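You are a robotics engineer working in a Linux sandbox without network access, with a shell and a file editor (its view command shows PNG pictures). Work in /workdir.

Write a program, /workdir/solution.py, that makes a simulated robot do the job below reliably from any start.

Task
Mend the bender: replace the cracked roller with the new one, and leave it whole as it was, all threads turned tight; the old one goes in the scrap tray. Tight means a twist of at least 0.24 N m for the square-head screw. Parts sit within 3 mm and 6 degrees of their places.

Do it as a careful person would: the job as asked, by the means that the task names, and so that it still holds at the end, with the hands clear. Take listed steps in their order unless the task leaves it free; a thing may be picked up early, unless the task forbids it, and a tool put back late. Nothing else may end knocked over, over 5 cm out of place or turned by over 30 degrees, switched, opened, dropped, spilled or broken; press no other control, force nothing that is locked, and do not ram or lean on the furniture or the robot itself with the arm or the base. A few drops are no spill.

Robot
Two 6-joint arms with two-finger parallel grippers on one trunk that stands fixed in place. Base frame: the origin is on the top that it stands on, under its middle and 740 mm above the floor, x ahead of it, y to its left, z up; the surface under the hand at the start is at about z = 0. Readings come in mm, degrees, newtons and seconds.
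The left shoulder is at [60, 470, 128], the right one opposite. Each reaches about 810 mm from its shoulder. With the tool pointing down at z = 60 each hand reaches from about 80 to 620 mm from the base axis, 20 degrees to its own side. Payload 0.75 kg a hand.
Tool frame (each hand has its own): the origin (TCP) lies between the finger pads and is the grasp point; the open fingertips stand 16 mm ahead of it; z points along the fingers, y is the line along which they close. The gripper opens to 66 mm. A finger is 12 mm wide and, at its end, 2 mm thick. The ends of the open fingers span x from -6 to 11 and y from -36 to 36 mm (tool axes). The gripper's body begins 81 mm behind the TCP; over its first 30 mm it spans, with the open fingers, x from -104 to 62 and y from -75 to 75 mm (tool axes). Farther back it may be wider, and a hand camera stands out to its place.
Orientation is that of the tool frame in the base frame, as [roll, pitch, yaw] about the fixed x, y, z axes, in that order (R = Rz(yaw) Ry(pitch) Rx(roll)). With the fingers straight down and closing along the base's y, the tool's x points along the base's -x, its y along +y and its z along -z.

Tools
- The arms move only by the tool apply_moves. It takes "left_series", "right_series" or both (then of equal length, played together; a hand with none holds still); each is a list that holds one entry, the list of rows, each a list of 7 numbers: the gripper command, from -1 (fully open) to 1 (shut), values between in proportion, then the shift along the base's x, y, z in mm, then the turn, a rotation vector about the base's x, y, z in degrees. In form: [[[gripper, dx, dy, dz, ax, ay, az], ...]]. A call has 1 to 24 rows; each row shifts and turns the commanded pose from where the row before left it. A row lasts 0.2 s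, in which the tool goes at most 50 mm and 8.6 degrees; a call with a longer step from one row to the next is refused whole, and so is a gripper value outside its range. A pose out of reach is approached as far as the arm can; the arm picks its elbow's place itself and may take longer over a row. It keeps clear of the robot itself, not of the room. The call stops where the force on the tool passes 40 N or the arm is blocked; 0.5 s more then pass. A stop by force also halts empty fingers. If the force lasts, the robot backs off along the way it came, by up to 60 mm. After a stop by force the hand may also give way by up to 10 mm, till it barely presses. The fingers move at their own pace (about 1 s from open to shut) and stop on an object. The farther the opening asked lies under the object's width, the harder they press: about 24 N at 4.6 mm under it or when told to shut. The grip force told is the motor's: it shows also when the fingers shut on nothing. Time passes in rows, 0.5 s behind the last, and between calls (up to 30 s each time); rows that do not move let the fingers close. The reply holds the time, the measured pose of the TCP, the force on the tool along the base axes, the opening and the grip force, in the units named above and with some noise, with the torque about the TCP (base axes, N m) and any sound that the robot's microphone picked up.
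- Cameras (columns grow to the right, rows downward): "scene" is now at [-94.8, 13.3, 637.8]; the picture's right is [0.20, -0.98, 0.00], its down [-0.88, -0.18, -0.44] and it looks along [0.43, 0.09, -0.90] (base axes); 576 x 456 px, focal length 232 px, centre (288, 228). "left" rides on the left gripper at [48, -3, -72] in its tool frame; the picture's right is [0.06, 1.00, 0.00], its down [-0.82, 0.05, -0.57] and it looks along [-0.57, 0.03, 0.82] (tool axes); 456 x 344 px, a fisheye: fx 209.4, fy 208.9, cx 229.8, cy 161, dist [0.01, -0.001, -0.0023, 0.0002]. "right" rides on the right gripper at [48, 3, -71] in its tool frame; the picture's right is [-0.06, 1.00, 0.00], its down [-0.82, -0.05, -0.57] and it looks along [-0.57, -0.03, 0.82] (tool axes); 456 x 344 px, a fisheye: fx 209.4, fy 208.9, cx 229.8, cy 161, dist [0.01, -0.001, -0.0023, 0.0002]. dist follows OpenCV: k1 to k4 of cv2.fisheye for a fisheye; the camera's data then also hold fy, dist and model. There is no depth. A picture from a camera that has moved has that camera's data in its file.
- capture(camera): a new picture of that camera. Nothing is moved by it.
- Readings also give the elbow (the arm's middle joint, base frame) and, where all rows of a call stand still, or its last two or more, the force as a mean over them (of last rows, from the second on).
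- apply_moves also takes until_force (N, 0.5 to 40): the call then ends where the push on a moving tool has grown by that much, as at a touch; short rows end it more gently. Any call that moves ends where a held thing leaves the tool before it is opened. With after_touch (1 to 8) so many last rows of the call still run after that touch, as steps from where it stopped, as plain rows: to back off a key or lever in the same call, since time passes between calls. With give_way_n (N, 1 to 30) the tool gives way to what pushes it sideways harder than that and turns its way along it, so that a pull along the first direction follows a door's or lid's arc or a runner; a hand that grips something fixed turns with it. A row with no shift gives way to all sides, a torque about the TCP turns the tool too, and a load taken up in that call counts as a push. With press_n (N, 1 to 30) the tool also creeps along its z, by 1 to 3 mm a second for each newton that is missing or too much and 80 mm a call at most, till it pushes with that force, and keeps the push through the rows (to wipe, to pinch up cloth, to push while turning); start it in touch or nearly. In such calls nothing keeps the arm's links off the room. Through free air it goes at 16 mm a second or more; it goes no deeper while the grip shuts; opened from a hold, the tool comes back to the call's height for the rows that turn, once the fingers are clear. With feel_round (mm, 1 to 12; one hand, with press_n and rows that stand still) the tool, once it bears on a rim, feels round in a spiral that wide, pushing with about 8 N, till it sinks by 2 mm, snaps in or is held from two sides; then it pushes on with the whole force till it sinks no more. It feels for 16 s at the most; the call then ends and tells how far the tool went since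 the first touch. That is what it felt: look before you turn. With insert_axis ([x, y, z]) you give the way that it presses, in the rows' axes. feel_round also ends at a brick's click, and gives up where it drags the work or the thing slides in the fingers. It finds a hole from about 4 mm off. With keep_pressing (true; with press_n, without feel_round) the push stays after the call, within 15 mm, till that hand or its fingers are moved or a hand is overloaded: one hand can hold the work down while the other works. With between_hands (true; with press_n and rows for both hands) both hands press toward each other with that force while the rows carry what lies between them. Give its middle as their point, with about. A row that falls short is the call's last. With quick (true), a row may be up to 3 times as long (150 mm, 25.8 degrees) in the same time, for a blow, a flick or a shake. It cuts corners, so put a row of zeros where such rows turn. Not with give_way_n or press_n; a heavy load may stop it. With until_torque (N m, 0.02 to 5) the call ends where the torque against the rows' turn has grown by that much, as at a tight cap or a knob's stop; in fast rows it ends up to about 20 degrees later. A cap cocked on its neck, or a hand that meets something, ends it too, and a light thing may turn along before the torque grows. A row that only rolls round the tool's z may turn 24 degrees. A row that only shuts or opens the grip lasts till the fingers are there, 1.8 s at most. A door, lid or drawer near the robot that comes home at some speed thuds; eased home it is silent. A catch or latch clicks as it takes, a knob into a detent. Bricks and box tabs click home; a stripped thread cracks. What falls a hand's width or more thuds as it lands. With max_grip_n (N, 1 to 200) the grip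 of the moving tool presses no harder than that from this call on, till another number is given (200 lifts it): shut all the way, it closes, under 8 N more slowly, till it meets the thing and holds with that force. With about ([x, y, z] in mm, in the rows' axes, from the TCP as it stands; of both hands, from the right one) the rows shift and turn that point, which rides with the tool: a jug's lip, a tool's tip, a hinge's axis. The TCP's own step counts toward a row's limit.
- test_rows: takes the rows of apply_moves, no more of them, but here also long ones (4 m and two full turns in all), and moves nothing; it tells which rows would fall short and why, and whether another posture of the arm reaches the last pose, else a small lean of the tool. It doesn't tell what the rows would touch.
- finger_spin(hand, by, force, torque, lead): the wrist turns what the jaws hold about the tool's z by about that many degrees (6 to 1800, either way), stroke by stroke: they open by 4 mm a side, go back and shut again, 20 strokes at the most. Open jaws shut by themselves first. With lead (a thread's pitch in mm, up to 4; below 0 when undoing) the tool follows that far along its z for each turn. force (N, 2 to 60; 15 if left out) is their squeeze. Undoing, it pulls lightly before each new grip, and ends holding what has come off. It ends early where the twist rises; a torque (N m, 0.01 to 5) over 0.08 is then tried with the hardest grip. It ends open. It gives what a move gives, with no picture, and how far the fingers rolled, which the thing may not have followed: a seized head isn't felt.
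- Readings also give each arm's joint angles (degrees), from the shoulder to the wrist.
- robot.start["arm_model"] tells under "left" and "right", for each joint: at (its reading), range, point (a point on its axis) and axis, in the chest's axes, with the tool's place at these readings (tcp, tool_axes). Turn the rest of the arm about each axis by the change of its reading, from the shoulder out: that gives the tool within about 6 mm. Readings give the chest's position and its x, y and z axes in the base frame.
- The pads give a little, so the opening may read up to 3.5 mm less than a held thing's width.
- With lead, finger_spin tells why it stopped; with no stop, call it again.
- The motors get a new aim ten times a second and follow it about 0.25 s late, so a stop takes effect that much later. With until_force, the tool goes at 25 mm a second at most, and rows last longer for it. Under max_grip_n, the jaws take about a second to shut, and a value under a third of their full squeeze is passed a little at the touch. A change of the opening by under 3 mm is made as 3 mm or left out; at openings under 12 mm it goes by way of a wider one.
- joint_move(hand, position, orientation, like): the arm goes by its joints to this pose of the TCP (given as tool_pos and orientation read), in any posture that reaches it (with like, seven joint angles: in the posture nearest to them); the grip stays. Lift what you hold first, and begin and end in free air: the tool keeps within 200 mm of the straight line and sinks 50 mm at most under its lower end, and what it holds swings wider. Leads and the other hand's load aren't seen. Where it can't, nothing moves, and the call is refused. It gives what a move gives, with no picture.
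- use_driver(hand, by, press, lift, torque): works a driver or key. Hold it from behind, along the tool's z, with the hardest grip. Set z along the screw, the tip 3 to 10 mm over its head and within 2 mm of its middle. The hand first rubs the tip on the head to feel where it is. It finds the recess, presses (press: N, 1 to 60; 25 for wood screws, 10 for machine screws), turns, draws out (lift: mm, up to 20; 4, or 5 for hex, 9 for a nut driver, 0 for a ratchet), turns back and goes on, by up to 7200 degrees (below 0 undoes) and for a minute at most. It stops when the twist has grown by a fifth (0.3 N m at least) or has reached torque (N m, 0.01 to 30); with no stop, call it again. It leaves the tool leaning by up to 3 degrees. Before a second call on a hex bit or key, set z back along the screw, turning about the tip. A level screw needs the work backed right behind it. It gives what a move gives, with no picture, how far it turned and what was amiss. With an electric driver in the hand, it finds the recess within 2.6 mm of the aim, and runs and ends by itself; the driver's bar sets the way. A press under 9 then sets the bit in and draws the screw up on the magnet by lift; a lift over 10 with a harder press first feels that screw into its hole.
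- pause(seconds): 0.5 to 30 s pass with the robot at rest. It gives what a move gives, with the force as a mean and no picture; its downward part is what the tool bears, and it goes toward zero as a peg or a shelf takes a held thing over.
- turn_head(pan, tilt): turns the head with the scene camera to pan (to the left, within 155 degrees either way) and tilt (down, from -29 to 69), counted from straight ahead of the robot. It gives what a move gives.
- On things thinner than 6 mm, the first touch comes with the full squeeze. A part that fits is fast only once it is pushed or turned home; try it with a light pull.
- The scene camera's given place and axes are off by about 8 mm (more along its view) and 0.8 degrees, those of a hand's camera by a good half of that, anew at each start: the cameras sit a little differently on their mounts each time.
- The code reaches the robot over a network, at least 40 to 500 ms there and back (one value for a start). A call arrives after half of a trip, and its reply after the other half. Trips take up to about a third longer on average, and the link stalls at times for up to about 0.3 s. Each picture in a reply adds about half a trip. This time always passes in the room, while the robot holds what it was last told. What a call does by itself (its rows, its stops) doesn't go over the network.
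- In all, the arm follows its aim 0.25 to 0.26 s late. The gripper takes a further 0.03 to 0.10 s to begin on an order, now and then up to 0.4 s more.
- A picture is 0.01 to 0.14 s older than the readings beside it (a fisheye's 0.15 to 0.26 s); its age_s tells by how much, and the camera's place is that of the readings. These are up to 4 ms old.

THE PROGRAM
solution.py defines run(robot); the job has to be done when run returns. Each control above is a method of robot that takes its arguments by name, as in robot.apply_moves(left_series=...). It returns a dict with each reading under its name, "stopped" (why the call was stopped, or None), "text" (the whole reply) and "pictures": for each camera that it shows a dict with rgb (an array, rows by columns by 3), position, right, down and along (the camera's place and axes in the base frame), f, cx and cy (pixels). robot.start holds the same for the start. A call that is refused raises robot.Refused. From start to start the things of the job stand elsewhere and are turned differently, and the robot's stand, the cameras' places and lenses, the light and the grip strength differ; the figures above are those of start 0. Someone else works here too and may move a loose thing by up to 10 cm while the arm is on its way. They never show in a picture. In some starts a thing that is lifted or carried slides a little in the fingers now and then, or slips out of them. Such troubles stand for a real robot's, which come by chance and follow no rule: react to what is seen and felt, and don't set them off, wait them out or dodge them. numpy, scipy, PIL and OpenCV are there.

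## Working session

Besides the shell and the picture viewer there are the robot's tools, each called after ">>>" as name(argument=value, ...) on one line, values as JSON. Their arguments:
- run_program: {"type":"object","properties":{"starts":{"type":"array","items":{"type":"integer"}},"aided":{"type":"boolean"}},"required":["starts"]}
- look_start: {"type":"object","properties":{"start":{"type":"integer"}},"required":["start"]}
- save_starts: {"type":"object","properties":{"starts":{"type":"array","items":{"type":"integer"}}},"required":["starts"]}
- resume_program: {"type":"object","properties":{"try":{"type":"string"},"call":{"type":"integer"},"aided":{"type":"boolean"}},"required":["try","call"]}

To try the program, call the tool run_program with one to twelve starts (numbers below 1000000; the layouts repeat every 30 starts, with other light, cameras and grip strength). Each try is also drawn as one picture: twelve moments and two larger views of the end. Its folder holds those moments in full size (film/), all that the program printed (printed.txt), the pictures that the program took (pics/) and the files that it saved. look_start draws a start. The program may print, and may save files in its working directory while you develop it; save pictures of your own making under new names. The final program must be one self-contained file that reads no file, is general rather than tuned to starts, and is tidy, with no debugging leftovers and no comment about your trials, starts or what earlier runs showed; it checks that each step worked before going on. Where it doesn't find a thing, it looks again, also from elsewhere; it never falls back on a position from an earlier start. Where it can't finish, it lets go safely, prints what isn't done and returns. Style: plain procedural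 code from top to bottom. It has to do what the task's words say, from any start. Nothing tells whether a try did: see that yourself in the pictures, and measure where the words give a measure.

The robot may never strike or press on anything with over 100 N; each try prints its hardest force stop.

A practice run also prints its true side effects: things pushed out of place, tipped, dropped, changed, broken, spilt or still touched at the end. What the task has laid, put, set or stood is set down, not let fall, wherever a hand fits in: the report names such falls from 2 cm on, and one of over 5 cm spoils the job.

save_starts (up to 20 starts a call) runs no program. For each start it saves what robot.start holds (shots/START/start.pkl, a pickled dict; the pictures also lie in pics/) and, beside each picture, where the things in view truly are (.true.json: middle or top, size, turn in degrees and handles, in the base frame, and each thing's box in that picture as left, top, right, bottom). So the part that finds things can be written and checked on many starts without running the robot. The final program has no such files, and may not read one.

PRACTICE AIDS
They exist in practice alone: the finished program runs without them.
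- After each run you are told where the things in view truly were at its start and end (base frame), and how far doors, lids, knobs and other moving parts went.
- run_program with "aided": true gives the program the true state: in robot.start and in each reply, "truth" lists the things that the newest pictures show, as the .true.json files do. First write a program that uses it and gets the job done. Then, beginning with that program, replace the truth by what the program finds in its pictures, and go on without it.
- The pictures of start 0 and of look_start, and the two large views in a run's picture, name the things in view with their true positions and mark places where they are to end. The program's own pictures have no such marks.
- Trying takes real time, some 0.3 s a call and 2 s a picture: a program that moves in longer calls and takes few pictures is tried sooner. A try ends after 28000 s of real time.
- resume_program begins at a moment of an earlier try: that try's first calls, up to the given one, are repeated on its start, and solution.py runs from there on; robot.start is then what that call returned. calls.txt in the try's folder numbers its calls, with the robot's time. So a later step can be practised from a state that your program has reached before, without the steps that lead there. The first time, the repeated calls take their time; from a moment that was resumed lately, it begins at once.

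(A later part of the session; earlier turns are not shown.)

```bash
cd /workdir; cat src/g_job.py
```

```text
# ---------------------------------------------------------------- handling

POST_TOP = 47.0


def check_way(arm, stopped):
    if stopped:
        raise Trouble(f"the {arm.name} hand was stopped: {stopped}")


def check_grip(arm, width, stopped=None):
    if abs(arm.width - width) > 3.5:
        arm.held, arm.load = None, 0.0
        raise Trouble(f"the {arm.name} jaws stand at {arm.width} mm instead of {width} mm")
    check_way(arm, stopped)


def held_pose(arm):
    return tool_pose(arm) @ arm.held


def put(arm, pose, stride=5.0):
    """Take the held part in a straight line to this pose."""
    return go(arm, pose @ np.linalg.inv(arm.held), stride)


def come_down(arm, grip):
    check_way(arm, go(arm, grip, 6.0))
    if tool_pose(arm)[2, 3] > grip[2, 3] + 6:
        raise Trouble(f"the {arm.name} fingers stand on something")


def let_go(arm, width, height=30.0):
    set_jaws(arm, width)
    arm.held, arm.load = None, 0.0
    go(arm, within_reach(arm, lifted(tool_pose(arm), height)), 8.0)


def free_hand(arm):
    """Lower what the hand holds till it rests, let go and rise."""
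    if arm.held is not None:
        go(arm, lifted(tool_pose(arm), -held_pose(arm)[2, 3] - 4), 4.0, until_force=14)
    if arm.held is not None or tool_pose(arm)[2, 3] < 100:
        let_go(arm, min(OPENING, max(arm.width + 14, 44)), 45)


def line_up(arm, hover, mouth, width, see_held):
    """Bring the held part to this pose, judged by the lower end of its bore, which is so high above its origin."""
    for _ in range(6):
        check_grip(arm, width, settle(arm, hover @ np.linalg.inv(arm.held)))
        see_held()
        miss = carry(held_pose(arm), mouth * UP) - carry(hover, mouth * UP)
        note('hover', miss, turn_between(hover, held_pose(arm)))
        if np.linalg.norm(miss[:2]) < 1.0 and np.linalg.norm(turn_between(hover, held_pose(arm))) < 2.0:
            return


# ---------------------------------------------------------------- getting to know the place

def survey(shop):
    """Find the bender, and measure each hand's camera and each arm's errors on its plate."""
    for arm in shop.arms:
        set_jaws(arm, OPENING)
        park(arm)
        rest(arm)
        seat = seat_camera(arm.name, [(take_picture(shop, arm.name), arm.width)])
        note('seat', seat is not None)
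        arm.mount, arm.taught = arm.mount if seat is None else seat, False
    shop.bench = search_table(shop, "bench")
    last = nearest_arm(shop, shop.bench)
    for trust, arm in zip((0.9, 0.5), sorted(shop.arms, key=lambda arm: arm is last)):
        near_end = min((shop.bench @ frame((0, y, 170)) for y in (0, -110)), key=lambda end: level_gap(end, PARKED[arm.name]))
        look_from(shop, use(shop, arm), pointing_down(near_end[:3, 3], 180))
        if not arm.taught:
            raise Trouble(f"the {arm.name} hand's camera does not make out the bender")
        error = trust * (arm.read - tool_pose(arm))[:3, 3] * (1, 1, 0)
        arm.offset = inverse(arm, moved(tool_pose(arm), error), arm.joints) - arm.joints
        shop.bench, shop.scene_error = moved(shop.bench, error), shop.scene_error + error
        note('bench', shop.bench[:3, 3], arm.offset)
    shop.lever, shop.rollers = shop.bench, {"old": lifted(shop.bench, PLATE_TOP)}
    return True


# ---------------------------------------------------------------- the screw

PITCH = 1.25
THREAD = 4.2 * 360          # degrees from tight to free
HEAD_WIDTH = 10.8           # what the jaws read on the square head's flats
TIGHT_GRIP = 77.5           # the TCP's height on the head of the tight screw
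LOOSE_GRIP = 82.5           # and on the head of the loose one


def screw_grip(shop, heading, height, aside=0.5):
    return shop.bench @ pointing_down((0, 0, height), heading) @ frame((-aside, 0, 0))


def stroke_ends(shop, arm):
    """The least and the greatest heading over the screw that the wrist allows, a multiple of 90 degrees apart."""
    ahead = 180 - heading_of(shop.bench)
    wrist, turned = (posture(arm, screw_grip(shop, ahead + more, 100), 10)[5] for more in (0, 1))
    headings = [heading for heading in range(-360, 721, 90) if abs(wrist + (heading - ahead) * (turned - wrist)) < 166]
    return headings[0], headings[-1]


def come_down_on_screw(shop, arm, grip, tolerance, opening=46):
    hover = lifted(grip, 97 - grip[2, 3])
    set_jaws(arm, opening)
    for _ in range(4):
        settle(arm, hover)
        look(shop, arm)
        if level_gap(tool_pose(arm), hover) > tolerance:
            settle_within(arm, hover, tolerance)
        go(arm, grip, 5.0)
        if level_gap(tool_pose(arm), grip) < tolerance + 0.4 and abs(tool_pose(arm)[2, 3] - grip[2, 3]) < 2.0:
            return
        go(arm, hover, 8.0)
    come_down(arm, grip)


def shut_on_head(arm):
    """Shut the jaws on the screw; where they catch its wider flange, again from higher up."""
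    for _ in range(2):
        set_jaws(arm, 0)
        if arm.width < HEAD_WIDTH + 3.5:
            return
        note('flange', arm)
        set_jaws(arm, 34)
        check_way(arm, settle(arm, lifted(tool_pose(arm), 2.5)))
    set_jaws(arm, 0)


def grip_afresh(shop, arm, heading, back, height):
    """Open the jaws, turn them back by so much to this heading and shut them on the head again."""
    set_jaws(arm, 40)
    check_way(arm, roll(arm, back))
    grip = screw_grip(shop, heading, height)
    for _ in range(4):
        check_way(arm, settle(arm, grip))
        if level_gap(tool_pose(arm), grip) < 2.0 and abs(tool_pose(arm)[2, 3] - height) < 2.0:
            break
    shut_on_head(arm)


def undo_screw(shop):
    """Turn the screw out of its thread. It stays standing in the disc."""
    arm = use(shop, nearest_arm(shop, shop.bench))
    first, last = stroke_ends(shop, arm)
    look_from(shop, arm, screw_grip(shop, first, 130))
    come_down_on_screw(shop, arm, screw_grip(shop, first, TIGHT_GRIP + min(5.0, PITCH * shop.undone / 360)), 1.2)
    shut_on_head(arm)
    while True:
        rise = PITCH * np.clip(THREAD - shop.undone - 180, 0, last - first) / 360
        check_grip(arm, HEAD_WIDTH, roll(arm, last - first, rise))
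        shop.undone += last - first
        note('undo', shop.undone, arm)
        if shop.undone > THREAD + 270:
            break
        grip_afresh(shop, arm, first, first - last, min(LOOSE_GRIP, TIGHT_GRIP + PITCH * shop.undone / 360))
    shop.undone = THREAD
    let_go(arm, 40)
    return True


def centre_disc(shop, arm, heading):
    """If the disc lies off the post, shut the jaws on it along that way, which pushes it to the middle."""
    for _ in range(5):
        sights = (see_disc(look_from(shop, arm, screw_grip(shop, heading + turn, 130)), shop.bench) for turn in (0, 90, -90))
        offset = next((sight for sight in sights if sight is not None), None)
        if offset is None:
            raise Trouble("the disc does not show on the lever")
        if np.linalg.norm(offset) < 2.5:
            return
        across_it = heading + wrap(np.degrees(np.arctan2(offset[1], offset[0])) + 90 - heading, 180)
        travel(arm, screw_grip(shop, across_it, 110))
        come_down_on_screw(shop, arm, screw_grip(shop, across_it, 66, 4), 1.0, OPENING)
        set_jaws(arm, 34)
        note('disc', arm)
        let_go(arm, OPENING, 35)


def centre_screw(shop, arm, heading, nudge):
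    """Shut the jaws on the loose screw from two sides in turn, which stands it upright over its hole."""
    found = 0
    for side in (-90, 0) * 3:
        come_down_on_screw(shop, arm, moved(screw_grip(shop, heading + side, LOOSE_GRIP), nudge), 0.7)
        set_jaws(arm, 0)
        if arm.width > HEAD_WIDTH + 1.5:
            set_jaws(arm, 26)
            roll(arm, -25)
            set_jaws(arm, 0)
            roll(arm, 25)
        note('flats', arm)
        found = found + 1 if abs(arm.width - HEAD_WIDTH) < 1.5 else 0
        if found >= 2 and side == 0:
            return
        let_go(arm, 46, 16)
    raise Trouble("the jaws do not find the screw's head")


def run_screw_in(shop):
    """Start the screw in its thread and turn it down till it bears on the disc."""
    if shop.attempt and not put_lever_back(shop):
        return False
    arm = use(shop, nearest_arm(shop, shop.bench))
    last, first = stroke_ends(shop, arm)
    centre_disc(shop, arm, (first + last) / 2)
    look_from(shop, arm, screw_grip(shop, first - 90, 130))
    centre_screw(shop, arm, first, 1.1 * STAR[max(0, shop.attempt - 1) % len(STAR)])
    go(arm, lifted(tool_pose(arm), -3), 2.0)
    for turned in range(0, int(THREAD + 720), first - last):
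        if turned:
            grip_afresh(shop, arm, first, first - last, max(TIGHT_GRIP, LOOSE_GRIP - PITCH * turned / 360))
        stopped = roll(arm, last - first, -PITCH * (first - last) / 360, 12.0, until_torque=0.15)
        note('in', turned, arm, stopped)
        check_grip(arm, HEAD_WIDTH)
        shop.undone -= first - last
        if stopped:
            shop.flats = heading_of(np.linalg.inv(shop.bench) @ tool_pose(arm))
            let_go(arm, 40)
            return shop.undone < 360 or not undo_screw(shop)
    raise Trouble("the screw has not taken its thread")


def tighten_screw(shop):
    """Twist the screw till the torque, less the wrist's own friction, is well over what is asked."""
    arm = use(shop, nearest_arm(shop, shop.bench))
    middle = np.mean(stroke_ends(shop, arm))
    heading = middle + wrap(shop.flats - middle, 90)
    travel(arm, screw_grip(shop, heading + 12, 105))
    friction = []
    for _ in range(3):
        roll(arm, -4)
        friction.append(arm.torque[2])
    come_down_on_screw(shop, arm, screw_grip(shop, heading, TIGHT_GRIP, (1.5, 0.5, 2.5)[shop.attempt % 3]), 0.8)
    shut_on_head(arm)
    if abs(arm.width - HEAD_WIDTH) > 1.5:
        shop.flats += 15 if arm.width > HEAD_WIDTH else 0
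        raise Trouble("the jaws are not on the flats of the screw's head")
    twist = 0.0
    note('flats', np.array(friction) * 100, arm)
    for _ in range(20):
        roll(arm, -4)
        note('tight', arm)
        twist = max(twist, arm.torque[2] - max(0.0, np.mean(friction)))
        if arm.width < HEAD_WIDTH + 0.7:
            shop.flats = heading_of(np.linalg.inv(shop.bench) @ tool_pose(arm))
        if twist > 0.42 or arm.width > HEAD_WIDTH + 1.6:        # the head's corners prise the jaws apart
            break
    roll(arm, 3)
    let_go(arm, 40)
    print(f"The screw was twisted with {twist:.2f} N m.")
    return twist > (0.36 if shop.attempt < 2 else 0.29)


# ---------------------------------------------------------------- the lever, with the disc and the screw riding on its eye

BAR_WIDTH = 21.7
LEVER_GRIP = pointing_down((0, -64, 51), 270) @ frame((-2, 0, 0))       # in the lever's axes, where it balances
ASIDE = frame((70, -14, -0.5), (0, 0, -29))                             # on its rest and its pin, clear of the post


def find_lever(shop):
    """Measure the lever and its disc from two sides; the arm is left over the place to grip."""
    arm = use(shop, nearest_arm(shop, shop.lever @ LEVER_GRIP))
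    set_jaws(arm, OPENING)
    side = min((0, 180), key=lambda side: abs(wrap(heading_of(shop.lever) + side - 180)))
    level = frame(shop.lever[:3, 3] * (1, 1, 0), (0, 0, heading_of(shop.lever)))
    pictures = [look_from(shop, arm, level @ pointing_down((0, -95, 140), side) @ frame((-8, 0, 0)))]
    guess, score = best_match(pictures[0], carry(level, (0, -95, 46)), 230, 2, LEVER_PATTERN, range(0, 360, 2))
    note('lever match', score)
    lever = see_lever(pictures, guess, None, (6, 6, 0.5, 0.3, 0.1, 3)) if score > 0.4 else None
    if lever is None:
        shop.lever = search_table(shop, "lever")
        raise Trouble("the lever is not where it was left")
    shop.lever = lever
    pictures.append(look_from(shop, arm, lifted(lever @ LEVER_GRIP, 55)))
    cocked = see_lever(pictures, lever, None, (6, 6, 6, 4, 0.1, 3))
    lever = cocked if cocked is not None and cocked[2, 3] > 4 else see_lever(pictures, lever, None, (6, 6, 0.3, 0.3, 0.1, 3))
    if lever is None:
        raise Trouble("the lever's outline does not show")
    shop.lever, shop.disc = lever, see_disc(pictures[0], lever)
    return arm


def see_held_lever(shop, arm):
    picture = look(shop, arm)
    lever = see_lever([picture], held_pose(arm), shop.disc, (1, 0.05, 0.5, 4, 0.05, 2))
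    if lever is not None:
        arm.held = np.linalg.inv(tool_pose(arm)) @ lever
    shop.lever = held_pose(arm)


def lift_lever(shop, arm):
    """Grip the lever and lift it level till its eye is above the post."""
    grip = shop.lever @ LEVER_GRIP
    set_jaws(arm, 48)
    settle_within(arm, lifted(grip, 22), 2.0)
    come_down(arm, grip)
    check_grip(arm, BAR_WIDTH, set_jaws(arm, 0))
    look(shop, arm)
    arm.held, arm.load = np.linalg.inv(tool_pose(arm)) @ shop.lever, 5.4
    level = frame(shop.lever[:3, 3] * (1, 1, 0), (0, 0, heading_of(shop.lever)))
    for height in (26, 30, 34):
        check_grip(arm, BAR_WIDTH, put(arm, lifted(level, height)))
        see_held_lever(shop, arm)
        if shop.lever[2, 3] > 20:
            return True
    check_grip(arm, BAR_WIDTH, put(arm, level))
    let_go(arm, 48)
    return False


def put_lever_aside(shop, arm):
    aside = shop.bench @ ASIDE
    check_grip(arm, BAR_WIDTH, put(arm, lifted(aside, 25), 10.0))
    see_held_lever(shop, arm)
    check_grip(arm, BAR_WIDTH, put(arm, lifted(aside, -3)))
    shop.lever = held_pose(arm)
    let_go(arm, 48)


def lies_at(lever, goal, slack, angle):
    return level_gap(lever, goal) < slack and abs(wrap(heading_of(lever) - heading_of(goal))) < angle and lever[2, 3] < 4


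def take_lever_off(shop):
    arm = find_lever(shop)
    if lies_at(shop.lever, shop.bench @ ASIDE, 12, 10):
        return True
    if lift_lever(shop, arm):
        put_lever_aside(shop, arm)
    else:
        shop.undone = THREAD - 360
        undo_screw(shop)
    return False


def straighten_lever(shop, arm):
    """Shut the jaws on the bar where it should lie, which swings it there about the post."""
    grip = shop.bench @ frame((0, -32, 3)) @ LEVER_GRIP
    set_jaws(arm, OPENING)
    travel(arm, lifted(grip, 22))
    look(shop, arm)
    settle_within(arm, lifted(grip, 22), 0.8)
    come_down(arm, grip)
    set_jaws(arm, 17)
    let_go(arm, 48)


def put_lever_back(shop):
    arm = find_lever(shop)
    if lies_at(shop.lever, shop.bench, 2.8, 9):
        if abs(carry(np.linalg.inv(shop.bench) @ shop.lever, (0, -95, 0))[0]) < 1.5 + 0.1 * shop.attempt:
            return True
        straighten_lever(shop, arm)
    elif lift_lever(shop, arm):
        hover = shop.bench @ frame((0, -0.5, 21))
        check_grip(arm, BAR_WIDTH, put(arm, lifted(hover, 4), 10.0))
        see_held_lever(shop, arm)
        line_up(arm, hover, 34, BAR_WIDTH, lambda: see_held_lever(shop, arm))
        for along in (0, 6, -5, 3, 0):         # sliding to and fro takes the eye off the post's rim
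            check_grip(arm, BAR_WIDTH, put(arm, shop.bench @ frame((0, along, -1)), 4.0))
            note('slide', (held_pose(arm) - shop.bench)[:3, 3], arm)
        shop.lever = shop.bench
        let_go(arm, 48)
    return False


# ---------------------------------------------------------------- the rollers

ROLLER_WIDTH = 49.8
ROLLER_POINTS = np.vstack([25 * outward(np.arange(0.0, 360, 45)), np.zeros(3)])


def roller_grips(pose, lean=0):
    middle = carry(pose, 11 * UP) + 2 * UP
    return [pointing_down(middle, heading) @ frame(turn=(0, lean, 0)) @ frame((-2, 0, -10)) for heading in range(0, 360, 15)]


def choose_grip(shop, age, goal):
    """The arm and the grip for the roller: upright, and by an arm that also reaches the goal, if that can be."""
    things = obstacles(shop, without=[age, "post"])
    able = [arm for arm in shop.arms if best_pose(shop, [arm], roller_grips(goal), things)]
    for arms, leans, near in ((able, [0], things), (shop.arms, [0], things), (shop.arms, [-20, 20], things),
                              (shop.arms, [-35, 35], things), (shop.arms, [0], [thing for thing in things if thing[3] > 100])):
        grips = [grip for lean in leans for grip in roller_grips(shop.rollers[age], lean)]
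        fresh = [grip for grip in grips if all(abs(wrap(heading_of(grip) - blind)) > 35 for blind in shop.blind[-2:])]
        choice = best_pose(shop, arms, fresh, near) or best_pose(shop, arms, grips, near)
        if choice:
            return choice
    raise Trouble(f"no hand gets at the {age} roller")


def see_lying_roller(shop, arm, age):
    """Measure the roller under the hand; returns how far it is from where it was thought to be."""
    near = frame(shop.rollers[age][:3, 3] * (1, 1, 0))
    pose = see_roller(without_disc(look(shop, arm), shop.lever), age, near, 125, (0, 6, 12, 22, 34, 46), 2)
    if pose is None:
        shop.blind.append(heading_of(tool_pose(arm)))
        raise Trouble(f"the {arm.name} hand's camera does not find the {age} roller")
    shop.rollers[age] = pose
    return level_gap(pose, near)


def go_over_roller(shop, age, goal):
    """Find the things on the table anew and bring an open hand just over the roller; returns the arm and its grip."""
    shop.tray, shop.key = search_table(shop, "tray"), search_table(shop, "key", needed=False)
    for name in shop.loose:
        pose = search_table(shop, name, needed=name == age)
        shop.rollers.update({} if pose is None else {name: pose})
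    for _ in range(5):
        arm, grip = choose_grip(shop, age, goal())
        set_jaws(use(shop, arm), OPENING)
        travel(arm, within_reach(arm, lifted(grip, 115)))
        for slack in (20, 6):
            before = shop.rollers[age]
            strayed = see_lying_roller(shop, arm, age) > slack
            grip = moved(grip, carry(shop.rollers[age], 11 * UP) - carry(before, 11 * UP))
            grip = lifted(grip, max(0.0, 20 - grip[2, 3]))
            if strayed or elbow_room(carry(grip, hand_points(OPENING)), obstacles(shop, without=[age, "post"])) <= 0:
                break
            check_way(arm, go(arm, lifted(grip, 45)))
        else:
            return arm, grip
    raise Trouble(f"no grip is found on the {age} roller")


def see_held_roller(shop, arm, age, tilt=4.0):
    picture = look(shop, arm)
    pose = see_roller(picture, age, held_pose(arm), 46, (-10, -5, 0, 5), tilt)
    if pose is not None:
        arm.held = np.linalg.inv(tool_pose(arm)) @ pose


def take_roller(shop, arm, age, grip):
    settle_within(arm, lifted(grip, 26), 2.0)
    come_down(arm, grip)
    check_grip(arm, ROLLER_WIDTH, set_jaws(arm, 0))
    arm.held, arm.load = np.linalg.inv(tool_pose(arm)) @ shop.rollers[age], 2.8
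    shop.loose.add(age)
    see_held_roller(shop, arm, age, 0.5)


def pose_to_place(shop, arm, age, place):
    """The tool pose with the most room that stands the held roller on this place; None if there is none."""
    poses = [place @ frame(turn=(0, 0, heading)) @ np.linalg.inv(arm.held) for heading in range(0, 360, 15)]
    choice = best_pose(shop, [arm], poses, obstacles(shop, without=[age, "post"]))
    return choice and choice[1]


def carry_roller(shop, arm, age, end):
    """Lift the roller and carry it to just over this tool pose."""
    points = np.vstack([hand_points(ROLLER_WIDTH), carry(arm.held, ROLLER_POINTS)])
    way = low_way(arm, end, points, obstacles(shop, without=[age]))
    for extra in (0, 6):
        check_grip(arm, ROLLER_WIDTH, go(arm, lifted(way[0], extra), 6.0))
        if tool_pose(arm)[2, 3] > way[0][2, 3] - 5:
            break
    check_grip(arm, ROLLER_WIDTH, follow(arm, way_through(arm, way[1:])))
    see_held_roller(shop, arm, age)


def upright(arm, place):
    """The held roller's pose when it stands on this place, turned as it is now."""
    return frame(place[:3, 3], (0, 0, heading_of(held_pose(arm))))


def set_roller_down(shop, arm, age, place):
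    place = upright(arm, place)
    check_grip(arm, ROLLER_WIDTH, put(arm, lifted(place, 10)))
    check_grip(arm, ROLLER_WIDTH, put(arm, lifted(place, -3), 4.0))
    note('down', held_pose(arm)[:3, 3], arm)
    shop.rollers[age] = place
    let_go(arm, 62, 45)


def hand_over(shop, giver, age, goal):
    """Set the held roller down where the other arm reaches it too, near the way to the goal."""
    taker = next(arm for arm in shop.arms if arm is not giver)
    things, here = obstacles(shop, without=[age]), shop.rollers[age]
    places = [frame((x, y, 0)) for x in range(110, 400, 20) for y in range(-80, 81, 20)]
    for place in sorted(places, key=lambda p: level_gap(p, here) + level_gap(p, goal) + abs(p[1, 3])):
        if elbow_room(carry(place, ROLLER_POINTS), things) > 22 and best_pose(shop, [taker], roller_grips(place), things):
            end = pose_to_place(shop, giver, age, place)
            if end is not None:
                carry_roller(shop, giver, age, end)
                return set_roller_down(shop, giver, age, place)
    raise Trouble("there is no place to hand the roller over")


def in_tray(shop, pose):
    return (np.abs((np.linalg.inv(shop.tray) @ pose)[:2, 3]) < (58, 43)).all()


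def scrap_old_roller(shop):
    if "old" in shop.loose:
        shop.tray, shop.rollers["old"] = search_table(shop, "tray"), search_table(shop, "old")
        if in_tray(shop, shop.rollers["old"]):
            return True
    arm, grip = go_over_roller(shop, "old", lambda: lifted(shop.tray, 4))
    take_roller(shop, arm, "old", grip)
    for _ in range(3):
        floor = lifted(shop.tray, 4)
        end = pose_to_place(shop, arm, "old", floor)
        if end is None:
            hand_over(shop, arm, "old", floor)
            return False
        carry_roller(shop, arm, "old", lifted(end, 44))
        shop.tray = see_tray(look(shop, arm), shop.tray)
        if level_gap(shop.tray, floor) < 20:
            set_roller_down(shop, arm, "old", floor)
            return False
    raise Trouble("the scrap tray does not stay put")


def lower_over_post(shop, arm, seat):
    """Line the held roller up with the post and slide it down; returns whether it went on."""
    for nudge in STAR:
        target = moved(seat, 2 * nudge)
        if posture(arm, lifted(target, 47) @ np.linalg.inv(arm.held), 14) is None:
            break
        line_up(arm, lifted(target, 43), 0, ROLLER_WIDTH, lambda: see_held_roller(shop, arm, "new"))
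        for slide in STAR:
            check_grip(arm, ROLLER_WIDTH, put(arm, moved(target, 3 * slide + 26 * UP), 4.0))
            note('slide', (held_pose(arm) - seat)[:3, 3], arm)
            if held_pose(arm)[2, 3] < POST_TOP - 4.5:
                break
        see_held_roller(shop, arm, "new")
        note('mouth', (held_pose(arm) - seat)[:3, 3], arm)
        if held_pose(arm)[2, 3] < POST_TOP - 3.5:
            for push in (2, 7):
                check_grip(arm, ROLLER_WIDTH, put(arm, lifted(target, -push)))
                note('seat', (held_pose(arm) - seat)[:3, 3], arm)
                if held_pose(arm)[2, 3] < seat[2, 3] + 3:
                    break
            return True
        check_grip(arm, ROLLER_WIDTH, put(arm, lifted(target, 47)))
    return False


def fit_new_roller(shop):
    def is_seated():
        return level_gap(shop.rollers["new"], seat) < 3 and shop.rollers["new"][2, 3] < PLATE_TOP + 4

    seat = lifted(shop.bench, PLATE_TOP)
    arm, grip = go_over_roller(shop, "new", lambda: seat)
    if is_seated():
        return True
    take_roller(shop, arm, "new", grip)
    end = pose_to_place(shop, arm, "new", seat)
    if end is None:
        hand_over(shop, arm, "new", seat)
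        return False
    carry_roller(shop, arm, "new", end)
    if not lower_over_post(shop, arm, upright(arm, seat)):
        hand_over(shop, arm, "new", seat)
        return False
    shop.rollers["new"] = seat
    let_go(arm, 62, 60)
    see_lying_roller(shop, arm, "new")
    return is_seated()


# ---------------------------------------------------------------- the job

STEPS = [("find the bender", survey, 3), ("undo the screw", undo_screw, 6), ("take the lever off", take_lever_off, 8),
         ("put the cracked roller in the scrap tray", scrap_old_roller, 9), ("fit the new roller", fit_new_roller, 9),
         ("put the lever back", put_lever_back, 12), ("run the screw in", run_screw_in, 9), ("tighten the screw", tighten_screw, 10)]


def keep_trying(shop, step, attempts):
    """Run a step till it has seen or felt that it is done."""
    shop.setbacks = 0
    for shop.attempt in range(attempts):
        try:
            if step(shop):
                return True
        except (Trouble, shop.robot.Refused) as trouble:
            print(f"Setback: {trouble}.")
            note_trouble(trouble)
            shop.setbacks += 1
            for arm in shop.arms:
                with suppress(Trouble, shop.robot.Refused):
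                    free_hand(arm)
    return False


def run(robot):
    shop = SimpleNamespace(robot=robot, arms=[make_arm(robot, "left"), make_arm(robot, "right")], head=None,
                           gains={}, blind=[], scene_error=np.zeros(3), undone=0.0, loose={"new"})
    for done, (_, step, attempts) in enumerate(STEPS):
        if not keep_trying(shop, step, attempts):
            print("Not done:", "; ".join(what for what, _, _ in STEPS[done:]) + ".")
            break
    else:
        print("The bender is mended.")
    for arm in shop.arms:
        with suppress(Trouble, robot.Refused):
            park(arm)
```

```bash
cd /workdir; cat src/f_look.py; cat src/e_room.py
```

```text
# ---------------------------------------------------------------- looking for the things

PARKED = {"left": pointing_down((230, 400, 230), 180), "right": pointing_down((230, -400, 230), 180)}
HEAD_VIEWS = [(0, 66), (35, 62), (-35, 62), (0, 52)]
HAND_VIEWS = [pointing_down((x, y, 210), heading) for x, heading in ((330, 0), (260, 180)) for y in (110, -110)]
CALLED = {"bench": "the bender", "lever": "the lever", "tray": "the scrap tray", "old": "the old roller", "new": "the new roller"}
TINTS = {"old": "rust", "new": "steel"}
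STAR = np.vstack([np.zeros(3), outward(np.array([0.0, 180, 60, 240, 120, 300]))])       # a place, and ways to try from it


def park(arm):
    if level_gap(tool_pose(arm), PARKED[arm.name]) > 20:
        travel(arm, PARKED[arm.name])


def use(shop, arm):
    """Send the other arm out of the way."""
    for other in shop.arms:
        if other is not arm:
            park(other)
    return arm


def nearest_arm(shop, pose):
    return min(shop.arms, key=lambda arm: np.linalg.norm((arm.points[1] - pose[:3, 3])[:2]))


def spot(picture, name):
    """The rough pose of a thing anywhere on the table; None if the picture does not show it."""
    if name == "new":
        place, score = best_ring(picture, (50, 0, 22), 520, 2, "steel")
        return frame(place * (1, 1, 0)) if score > 0.48 else None
    pattern, height, headings, least = SCENE_PATTERNS[name]
    pose, score = best_match(picture, (220, 0, height), 540, 3, pattern, headings)
    if name == "bench":
        pose = best_match(picture, carry(pose, height * UP), 220, 1, pattern, heading_of(pose) + np.arange(-4, 4.1, 0.5))[0]
    return pose if score > least else None


def hand_picture(shop, arm):
    """A picture of the hand's camera, once the arm has come to rest."""
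    for _ in range(3):
        before = arm.read
        rest(arm)
        if np.linalg.norm((arm.read - before)[:3, 3]) < 1.0:
            break
    picture = take_picture(shop, arm.name)
    return dict(picture, rgb=blank_fingers(picture, arm.mount, arm.width), camera=tool_pose(arm) @ arm.mount)


def table_views(shop, with_hands):
    """One picture of the table after another: from the head, turned this way and that, then from the hands."""
    for arm in shop.arms:
        park(arm)
    for view in HEAD_VIEWS:
        if view != shop.head:
            shop.robot.turn_head(pan=view[0], tilt=view[1])
            shop.robot.pause(seconds=0.5)
            shop.head = view
        picture = take_picture(shop, "scene")
        yield dict(picture, camera=moved(picture["camera"], shop.scene_error))
    for pose in HAND_VIEWS if with_hands else []:
        arm = use(shop, nearest_arm(shop, pose))
        set_jaws(arm, OPENING)
        travel(arm, pose)
        yield hand_picture(shop, arm)


def search_table(shop, name, needed=True):
    """The rough pose of a thing on the table; None if it is neither found nor needed."""
    for picture in table_views(shop, needed):
        pose = spot(without_disc(picture, shop.lever) if name == "new" else picture, name)
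        note('spot', name, None if pose is None else pose[:3, 3], None if pose is None else round(heading_of(pose), 1))
        if pose is not None:
            return pose
    if needed:
        raise Trouble(f"no camera finds {CALLED[name]}")
    return None


def look(shop, arm):
    """A picture of the hand's camera. Over the plate it also teaches the arm its joints' offsets."""
    picture = hand_picture(shop, arm)
    tool = np.linalg.inv(shop.bench) @ tool_pose(arm)
    count = 0
    if abs(tool[0, 3]) < 85 and -195 < tool[1, 3] < 95:
        for search in (False, True) if arm.taught else (True,):
            camera, count = find_camera(picture, tool @ arm.mount, search)
            joints = inverse(arm, shop.bench @ camera @ np.linalg.inv(arm.mount), arm.joints + arm.offset)
            if count >= (50 if arm.taught else 100) and joints is not None:
                arm.offset, arm.taught = joints - arm.joints, True
                break
    picture["camera"] = tool_pose(arm) @ arm.mount
    note_look(shop, arm, count, tool)
    return picture


def look_from(shop, arm, pose):
    """Look from this pose or, after a setback, from another side of it each time."""
    travel(arm, within_reach(arm, moved(pose, 20 * STAR[shop.setbacks % len(STAR)])))
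    return look(shop, arm)


def see_roller(picture, age, near, half, heights, tilt):
    """The roller's pose, if it lies near this one at one of these heights above it; else None."""
    place, score = max((best_ring(picture, near[:3, 3] + (22 + height) * UP, half, 1, TINTS[age]) for height in heights),
                       key=lambda ring: ring[1])
    guess = near.copy()
    guess[:3, 3] = place - 22 * near[:3, 2]
    pose, share = fit_outline([picture], guess, roller_outline(TINTS[age]), 22 * UP, (8, 8, 6, tilt, tilt, 0.01))
    note_part(age, pose, score, share)
    return pose if score > 0.2 and share > 0.5 else None


def see_tray(picture, near):
    pose, score = best_match(picture, carry(near, 33 * UP), 220, 2, TRAY_PATTERN, heading_of(near) + np.arange(-40, 41, 5))
    note('see tray', pose[:3, 3], score)
    if score < 0.3:
        raise Trouble("the scrap tray does not show under the hand")
    return pose


def see_disc(picture, lever):
    """The disc's offset from the middle of the lever's eye; None if it does not lie there."""
    place, score = best_match(picture, carry(lever, 53 * UP), 44, 1, DISC_PATTERN, [0])
    guess = moved(lever, (place[:3, 3] - carry(lever, 53 * UP)) * (1, 1, 0))
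    pose, share = fit_outline([picture], guess, lambda eye: [disc_edges(eye, (0, 0))], 53 * UP, (8, 8, 0.01, 0.01, 0.01, 0.01))
    note_part('disc', pose, score, share)
    return (np.linalg.inv(lever) @ pose)[:2, 3] if score > 0.3 and share > 0.4 else None


def see_lever(pictures, guess, disc, spread):
    pose, share = fit_outline(pictures, guess, lever_outline(disc), np.array([0, -64, 40]), spread)
    note_part('lever', pose, 0, share)
    return pose if share > 0.5 else None
# ---------------------------------------------------------------- room for the hands

def block(pose, half_x, half_y, radius, top):
    """Something that stands on the table: a rounded rectangle and its height."""
    return frame(pose[:3, 3] * (1, 1, 0), (0, 0, heading_of(pose))), np.array([half_x, half_y]), radius, top


def obstacles(shop, without=()):
    bench, lever = shop.bench, shop.lever
    things = {
        "pole": [block(frame(), 0, 0, 22, 900), block(frame(), 0, 0, 50, 25)],
        "plate": [block(bench @ frame((0, -50, 0)), 65, 130, 0, PLATE_TOP - 5), block(bench @ frame((0, -120, 0)), 25, 7, 0, 34),
                  block(bench @ frame((-46, 62, 0)), 8, 18, 0, 42)],
        "post": [block(bench, 0, 0, 10, POST_TOP)],
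        "lever": [block(lever @ frame((0, -106, 0)), 0, 106, 11, 51), block(lever, 0, 0, 22, 56), block(lever, 0, 0, 12, 76)],
        "tray": [block(shop.tray @ frame((x, y, 0)), 73 * (x == 0), 58 * (y == 0), 3, 35)
                 for x, y in ((73, 0), (-73, 0), (0, 58), (0, -58))],
        "key": [] if shop.key is None else [block(shop.key, 0, 0, 40, 28), block(shop.key, 32, 0, 16, 118)]}
    things.update({age: [block(pose, 0, 0, 25, pose[2, 3] + 22)] for age, pose in shop.rollers.items()})
    return [part for name, parts in things.items() if name not in without for part in parts]


def hand_points(width):
    """Points on the outside of the fingers, the rail and both cameras, in the tool's axes."""
    fingers = [(x, side * (width / 2 + y), z) for side in (-1, 1)
               for xs, ys, z in (((-2, 8), (2,), TIP), ((-13, 14), (4, 16), -15), ((-25, 20), (8, 30), -45))
               for x in xs for y in ys]
    rail = [(x, y, -81) for x in (-28, 28) for y in range(-75, 76, 25)]
    cameras = [(x, y, -81) for x in (-104, -78, -52) for y in (-25, 0, 25)] + [(62, 0, -60), (48, -14, -60), (48, 14, -60)]
    return np.array(fingers + rail + cameras, float)


def gaps_to(points, thing):
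    pose, half, radius, _ = thing
    return np.linalg.norm(np.maximum(np.abs(carry(np.linalg.inv(pose), points)[..., :2]) - half, 0), axis=-1) - radius


def elbow_room(points, things):
    """The least sideways gap between these points and the things that reach up to them."""
    return min(np.where(points[:, 2] < thing[3] + 5, gaps_to(points, thing), 99).min() for thing in things)


def best_pose(shop, arms, poses, things):
    """Of these tool poses the one with the most room, and the arm for it; None if there is no room."""
    options = []
    for arm in arms:
        for pose in poses:
            joints = posture(arm, pose)
            if joints is not None and posture(arm, lifted(pose, 110 - pose[2, 3])) is not None:
                points = carry(pose, hand_points(OPENING))
                room = elbow_room(points, things)
                far_out = max(0.0, points[:, 0].max() - shop.bench[0, 3] - 130)
                if room > 2:
                    options.append((min(room, 25) - 0.02 * abs(joints[5]) - 0.1 * far_out + 0.1 * min(joints[2], 60), arm, pose))
    return max(options, key=lambda option: option[0])[1:] if options else None


def clearing(poses, points, things):
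    """How far each tool pose has to rise for these points to pass over the low things, and how they crowd the tall ones."""
    placed = np.einsum("nij,mj->nmi", poses[:, :3, :3], points) + poses[:, None, :3, 3]
    rises, crowding = np.maximum(0, PLATE_TOP + 8 - placed[..., 2].min(1)), 0.0
    for thing in things:
        gaps, top = gaps_to(placed, thing), thing[3]
        if top > CRUISE:
            crowding += np.maximum(0, 22 - gaps).sum()
        else:
            rises = np.maximum(rises, np.where(gaps < 20, top + 13 - placed[..., 2], 0).max(1))
    return rises, crowding


def low_way(arm, end, points, things):
    """Tool poses to just over the end, round the tall things and close over the low ones."""
    start = tool_pose(arm)
    count = 4 + int(max(level_gap(start, end) / 16, abs(sweep_turn(arm, start, end)) / 6))
    poses = sweep(arm, start, end, np.zeros((count, 3)))
    first, last = start[:3, 3].copy(), end[:3, 3].copy()
    first[2] = last[2] = min(first[2], last[2])
    parts, options = np.linspace(0, 1, count)[:, None], []
    for bow in [(x, y, 0) for x in range(-160, 161, 40) for y in range(-160, 161, 40)]:
        poses[:, :3, 3] = first + (last - first) * parts + np.sin(np.pi * parts) * bow
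        rises, crowding = clearing(poses, points, things)
        rises = (maximum_filter1d(rises, 3) - 14.0 * np.abs(np.arange(count) - np.arange(count)[:, None])).max(1)
        places = poses[:, :3, 3] + rises[:, None] * UP
        lengths = np.linalg.norm(np.diff(places, axis=0), axis=1)
        reach = np.linalg.norm((places - arm.points[1])[:, :2], axis=1) + 0.4 * np.maximum(places[:, 2] - 110, 0)
        strays = (reach > max(565, reach[0], reach[-1])) | (reach < 190) | (places[:, 0] > max(400, first[0], last[0]))
        options.append((lengths @ (1 + rises[1:] / 25) + 100 * crowding + 1e4 * strays.sum(), places))
    poses[:, :3, 3] = min(options, key=lambda option: option[0])[1]
    return list(poses)
```

```bash
cd /workdir; cat src/a_geom.py src/b_arm.py
```

```text
"""Mend the bench bar bender: change its cracked roller for the new one."""
from contextlib import suppress
from types import SimpleNamespace

import cv2
import numpy as np
from scipy.ndimage import gaussian_filter1d, map_coordinates, maximum_filter1d
from scipy.spatial.transform import Rotation

UP = np.array([0.0, 0.0, 1.0])


class Trouble(Exception):
    """A step did not go as it should."""


# ---------------------------------------------------------------- geometry

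def frame(position=(0, 0, 0), turn=(0, 0, 0)):
    """A 4 x 4 pose from a position and a rotation vector in degrees."""
    pose = np.eye(4)
    pose[:3, :3] = Rotation.from_rotvec(np.array(turn, float), degrees=True).as_matrix()
    pose[:3, 3] = position
    return pose


def turn_between(start, end):
    """The rotation vector (degrees, outer axes) that takes one pose's axes to the other's."""
    return Rotation.from_matrix(end[:3, :3] @ start[:3, :3].T).as_rotvec(degrees=True)


def moved(pose, shift=(0, 0, 0), turn=(0, 0, 0)):
    """The pose shifted, and turned about its own origin, in the outer axes."""
    result = frame(pose[:3, 3] + shift, turn)
    result[:3, :3] = result[:3, :3] @ pose[:3, :3]
    return result


def lifted(pose, height):
    return moved(pose, height * UP)


def carry(pose, points):
    """Points given in a pose's axes, in the outer axes."""
    return np.asarray(points, float) @ pose[:3, :3].T + pose[:3, 3]


def pointing_down(position, heading):
    """A tool pose with the fingers down; the hand camera is on the side of the heading."""
    return frame(position, (0, 0, heading)) @ frame(turn=(180, 0, 0))


def heading_of(pose):
    return np.degrees(np.arctan2(pose[1, 0], pose[0, 0]))


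def level_gap(one, other):
    return np.linalg.norm((one - other)[:2, 3])


def wrap(angle, period=360.0):
    return (angle + period / 2) % period - period / 2


def unit(vectors):
    return vectors / (np.linalg.norm(vectors, axis=-1, keepdims=True) + 1e-12)


def outward(angles):
    """Level unit vectors at these angles (degrees)."""
    angles = np.radians(angles)
    return np.stack([np.cos(angles), np.sin(angles), np.zeros_like(angles)], -1)


# ---------------------------------------------------------------- arms

JOINTS = [0, 1, 3, 4, 5, 6]
PLAY = np.array([0.15, 1.05, 0.3, 0.15, 0.2, 0.2])      # degrees that friction holds each joint back
DROOP = np.array([0, 0.15, 0.04, 0, 0, 0])              # a joint's sag per mm that one degree lowers the tool
RUN_UP = np.array([0.7, 1.0, 1.0, 1.0, 1.0, 1.0])       # degrees over which a joint's friction is taken up
OPENING = 66.0
TIP = 16.0                                              # fingertips ahead of the TCP
CRUISE = 155.0                                          # height at which the empty hand clears everything


def make_arm(robot, name):
    start = robot.start
    model = start["arm_model"][name]
    chest = np.array(start["chest position"])
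    home = frame(chest + model["tcp"])
    home[:3, :3] = Rotation.from_matrix(np.array(model["tool_axes"]).T).as_matrix()
    arm = SimpleNamespace(
        robot=robot, name=name, home=home, at=np.array(model["at"])[JOINTS],
        points=np.array(model["point"])[JOINTS] + chest, axes=unit(np.array(model["axis"])[JOINTS]),
        limits=np.array(model["range"])[JOINTS], grip=-1.0,
        offset=np.zeros(6),     # true joint angles less the read ones
        sag=np.zeros(6),        # what the read joint angles have beyond the foreseen ones
        sense=np.zeros(6),      # the way that each joint last ran, from -1 to 1
        taught=False,           # whether the offsets have been measured
        in_step=False,          # whether the commanded pose is known exactly
        load=0.0,               # the weight in the jaws
        held=None)              # the pose of the thing in the jaws, in the tool's axes
    take_readings(arm, start)
    arm.command = arm.read
    arm.mount = np.linalg.inv(arm.read) @ camera_pose(start["pictures"][name])
    return arm


def forward(arm, joints):
    """The tool pose at these joint angles, and its Jacobian (mm and degrees per degree)."""
    pose, axes, points = np.eye(4), [], []
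    turns = Rotation.from_rotvec(arm.axes * (joints - arm.at)[:, None], degrees=True).as_matrix()
    for turn, axis, point in zip(turns, arm.axes, arm.points):
        axes.append(pose[:3, :3] @ axis)
        points.append(carry(pose, point))
        link = np.eye(4)
        link[:3, :3], link[:3, 3] = turn, point - turn @ point
        pose = pose @ link
    pose = pose @ arm.home
    return pose, np.vstack([np.radians(np.cross(axes, pose[:3, 3] - points)).T, np.transpose(axes)])


def inverse(arm, pose, guess):
    """The joint angles for a tool pose, nearest to the guess; None if it is out of reach."""
    joints = np.array(guess, float)
    for _ in range(40):
        now, jacobian = forward(arm, joints)
        miss = np.r_[pose[:3, 3] - now[:3, 3], turn_between(now, pose)]
        if np.abs(miss).max() < 1e-3:
            return joints
        step = np.linalg.solve(jacobian.T @ jacobian + 1e-5 * np.eye(6), jacobian.T @ miss)
        joints += step * min(1.0, 20.0 / np.abs(step).max())
    return None


def posture(arm, pose, bend=26):
    """Joint angles for a tool pose that keep well off the joints' ends; None if there are none."""
    joints = inverse(arm, pose, (60, 25, 80, 0, 75, 0))
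    if joints is None:
        return None
    joints[5] = wrap(joints[5])
    room = np.minimum(joints - arm.limits[:, 0], arm.limits[:, 1] - joints)
    return joints if (room > (8, 6, bend, 90, 8, 3)).all() else None


def take_readings(arm, reply):
    arm.read = frame(reply[arm.name + "_tool_pos"])
    arm.read[:3, :3] = Rotation.from_euler("xyz", reply[arm.name + "_orientation"], degrees=True).as_matrix()
    rounded = np.array(reply[arm.name + "_joint angles"])[JOINTS]
    exact = inverse(arm, arm.read, rounded)
    arm.joints = rounded if exact is None else exact
    arm.width = reply[arm.name + "_gripper_width"]
    arm.force = np.array(reply.get(arm.name + "_mean force", reply[arm.name + "_ft_force"]))
    arm.torque = np.array(reply[arm.name + "_ft_torque"])
    return reply


def tool_pose(arm):
    """Where the tool truly is, as far as the camera has taught the joints' offsets."""
    return forward(arm, arm.joints + arm.offset)[0]


def steps_between(start, end, stride):
    """Poses along the straight way, each a row apart."""
    shift, turn = end[:3, 3] - start[:3, 3], turn_between(start, end)
    count = int(max(1, np.ceil(np.linalg.norm(shift) / stride), np.ceil(np.linalg.norm(turn) / 8.0)))
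    return [moved(start, shift * k / count, turn * k / count) for k in range(1, count + 1)]


def play(arm, poses, then_grip=None, **options):
    """Take the commanded pose through these poses; returns why it was stopped, or None."""
    steps = [(arm.grip, pose) for pose in poses] + ([] if then_grip is None else [(then_grip, poses[-1])])
    for first in range(0, len(steps), 24):
        rows = []
        for arm.grip, pose in steps[first:first + 24]:
            rows.append(np.r_[arm.grip, pose[:3, 3] - arm.command[:3, 3], turn_between(arm.command, pose)].tolist())
            arm.command = pose
        stopped = take_readings(arm, arm.robot.apply_moves(**{arm.name + "_series": [rows]}, **options))["stopped"]
        astray = np.linalg.norm((arm.read - arm.command)[:3, 3]) > 70 or np.linalg.norm(turn_between(arm.read, arm.command)) > 12
        if stopped or astray:
            arm.command, arm.sense, arm.in_step = arm.read, np.zeros(6), False
            if not stopped:
                get_in_step(arm)
            return stopped or "it fell short"
    return None


def rest(arm, seconds=0.5):
    take_readings(arm, arm.robot.pause(seconds=seconds))


def get_in_step(arm):
    """Tell the arm its commanded pose outright, so that later rows count from a known one."""
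    angles = Rotation.from_matrix(arm.command[:3, :3]).as_euler("xyz", degrees=True)
    take_readings(arm, arm.robot.joint_move(hand=arm.name, position=arm.command[:3, 3].tolist(), orientation=angles.tolist(),
                                            like=np.insert(arm.joints, 2, 0.0).tolist()))
    arm.in_step = True


def follow(arm, way, **options):
    """Take the arm through these true joint angles, leading each joint by its sag and its friction."""
    poses, last = [arm.command], arm.joints + arm.offset
    for joints in way:
        arm.sense = np.clip(arm.sense + (joints - last) / 0.3, -1, 1)
        lead = DROOP * (1 + arm.load / 12) * forward(arm, joints)[1][2] + PLAY * arm.sense - arm.sag
        poses += steps_between(poses[-1], forward(arm, joints - arm.offset + lead)[0], 48.0)
        last = joints
    return play(arm, poses[1:], **options)


def way_through(arm, poses):
    """The true joint angles along a row of tool poses."""
    way = [arm.joints + arm.offset]
    for pose in poses:
        way.append(inverse(arm, pose, way[-1]))
        if way[-1] is None:
            raise Trouble(f"the {arm.name} hand does not reach {pose[:3, 3].round()}")
    return way[1:]


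def go(arm, pose, stride=20.0, **options):
    """Move the tool in a straight line."""
    return follow(arm, way_through(arm, steps_between(tool_pose(arm), pose, stride)), **options)


def set_jaws(arm, width):
    """Ease the joints where they stand, then open or shut the jaws."""
    arm.sense = np.zeros(6)
    return follow(arm, [arm.joints + arm.offset], then_grip=float(np.clip(1 - 2 * width / OPENING, -1, 1)))


def roll(arm, angle, rise=0.0, pace=20.0, **options):
    """Turn the tool about its own axis, anticlockwise as seen from behind, and draw it back by rise."""
    count = int(np.ceil(abs(angle) / pace))
    return play(arm, [arm.command @ frame((0, 0, -rise * k / count), (0, 0, -angle * k / count))
                      for k in range(1, count + 1)], **options)


def settle(arm, pose, gain=0.5):
    """Come to a pose from just above it, with every joint's friction taken up the way down."""
    joints = way_through(arm, steps_between(tool_pose(arm), pose, 60.0))[-1]
    sense = np.where(np.linalg.solve(forward(arm, joints)[1], [0, 0, -1, 0, 0, 0]) < -0.005, -1, 1)
    run_up = [joints - sense * RUN_UP * part for part in (1, 1, 0.66, 0.33, 0, 0)]
    approach = way_through(arm, steps_between(tool_pose(arm), forward(arm, run_up[0])[0], 20.0))
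    stopped = follow(arm, approach + run_up)
    if not stopped:
        arm.sag = np.clip(arm.sag + gain * (arm.joints + arm.offset - joints), -0.8, 0.8)
    note_settle(arm, arm.joints + arm.offset - joints, sense, pose)
    return stopped


def settle_within(arm, pose, tolerance, tries=6):
    """Settle again and again till the tool stands that near to the pose, seen from above."""
    for _ in range(tries):
        settle(arm, pose)
        if level_gap(tool_pose(arm), pose) < tolerance:
            return True
    return False


def sweep(arm, start, end, places):
    """Poses at these places that turn from the start's axes to the end's, the way the wrist can."""
    first, last = inverse(arm, start, arm.joints + arm.offset), posture(arm, end, 10)
    if first is None or last is None:
        raise Trouble(f"the {arm.name} hand does not reach {end[:3, 3].round()}")
    poses = np.array([forward(arm, first + (last - first) * part)[0] for part in np.linspace(0, 1, len(places))])
    poses[:, :3, 3] = places
    return poses


def within_reach(arm, pose):
    """The pose, drawn toward the shoulder as far as the arm needs."""
    inward = unit((arm.points[1] - pose[:3, 3]) * (1, 1, 0))
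    for back in range(0, 160, 5):
        if posture(arm, moved(pose, back * inward)) is not None:
            return moved(pose, back * inward)
    return pose


def overhead(arm, pose):
    """A pose above all the things on the table, as nearly over this one as the arm reaches."""
    return within_reach(arm, lifted(pose, max(0.0, CRUISE - pose[2, 3])))


def travel(arm, pose):
    """Take the empty hand to a pose: up, across and down."""
    start, end = overhead(arm, tool_pose(arm)), overhead(arm, pose)
    stopped = go(arm, start, 25.0) if tool_pose(arm)[2, 3] < CRUISE - 10 else None
    if not arm.in_step:
        get_in_step(arm)
    turn = np.abs(sweep_turn(arm, start, end))
    count = 2 + int(max(level_gap(start, end) / 35, turn / 7.5))
    across = list(sweep(arm, start, end, np.linspace(start[:3, 3], end[:3, 3], count)))
    if stopped or follow(arm, way_through(arm, across[1:] + steps_between(end, pose, 20.0))):
        raise Trouble(f"the {arm.name} hand met something on its way")


def sweep_turn(arm, start, end):
    """By how many degrees the hand's heading changes in a sweep."""
    headings = [heading_of(pose) for pose in sweep(arm, start, end, np.zeros((5, 3)))]
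    return wrap(np.diff(headings)).sum()
```

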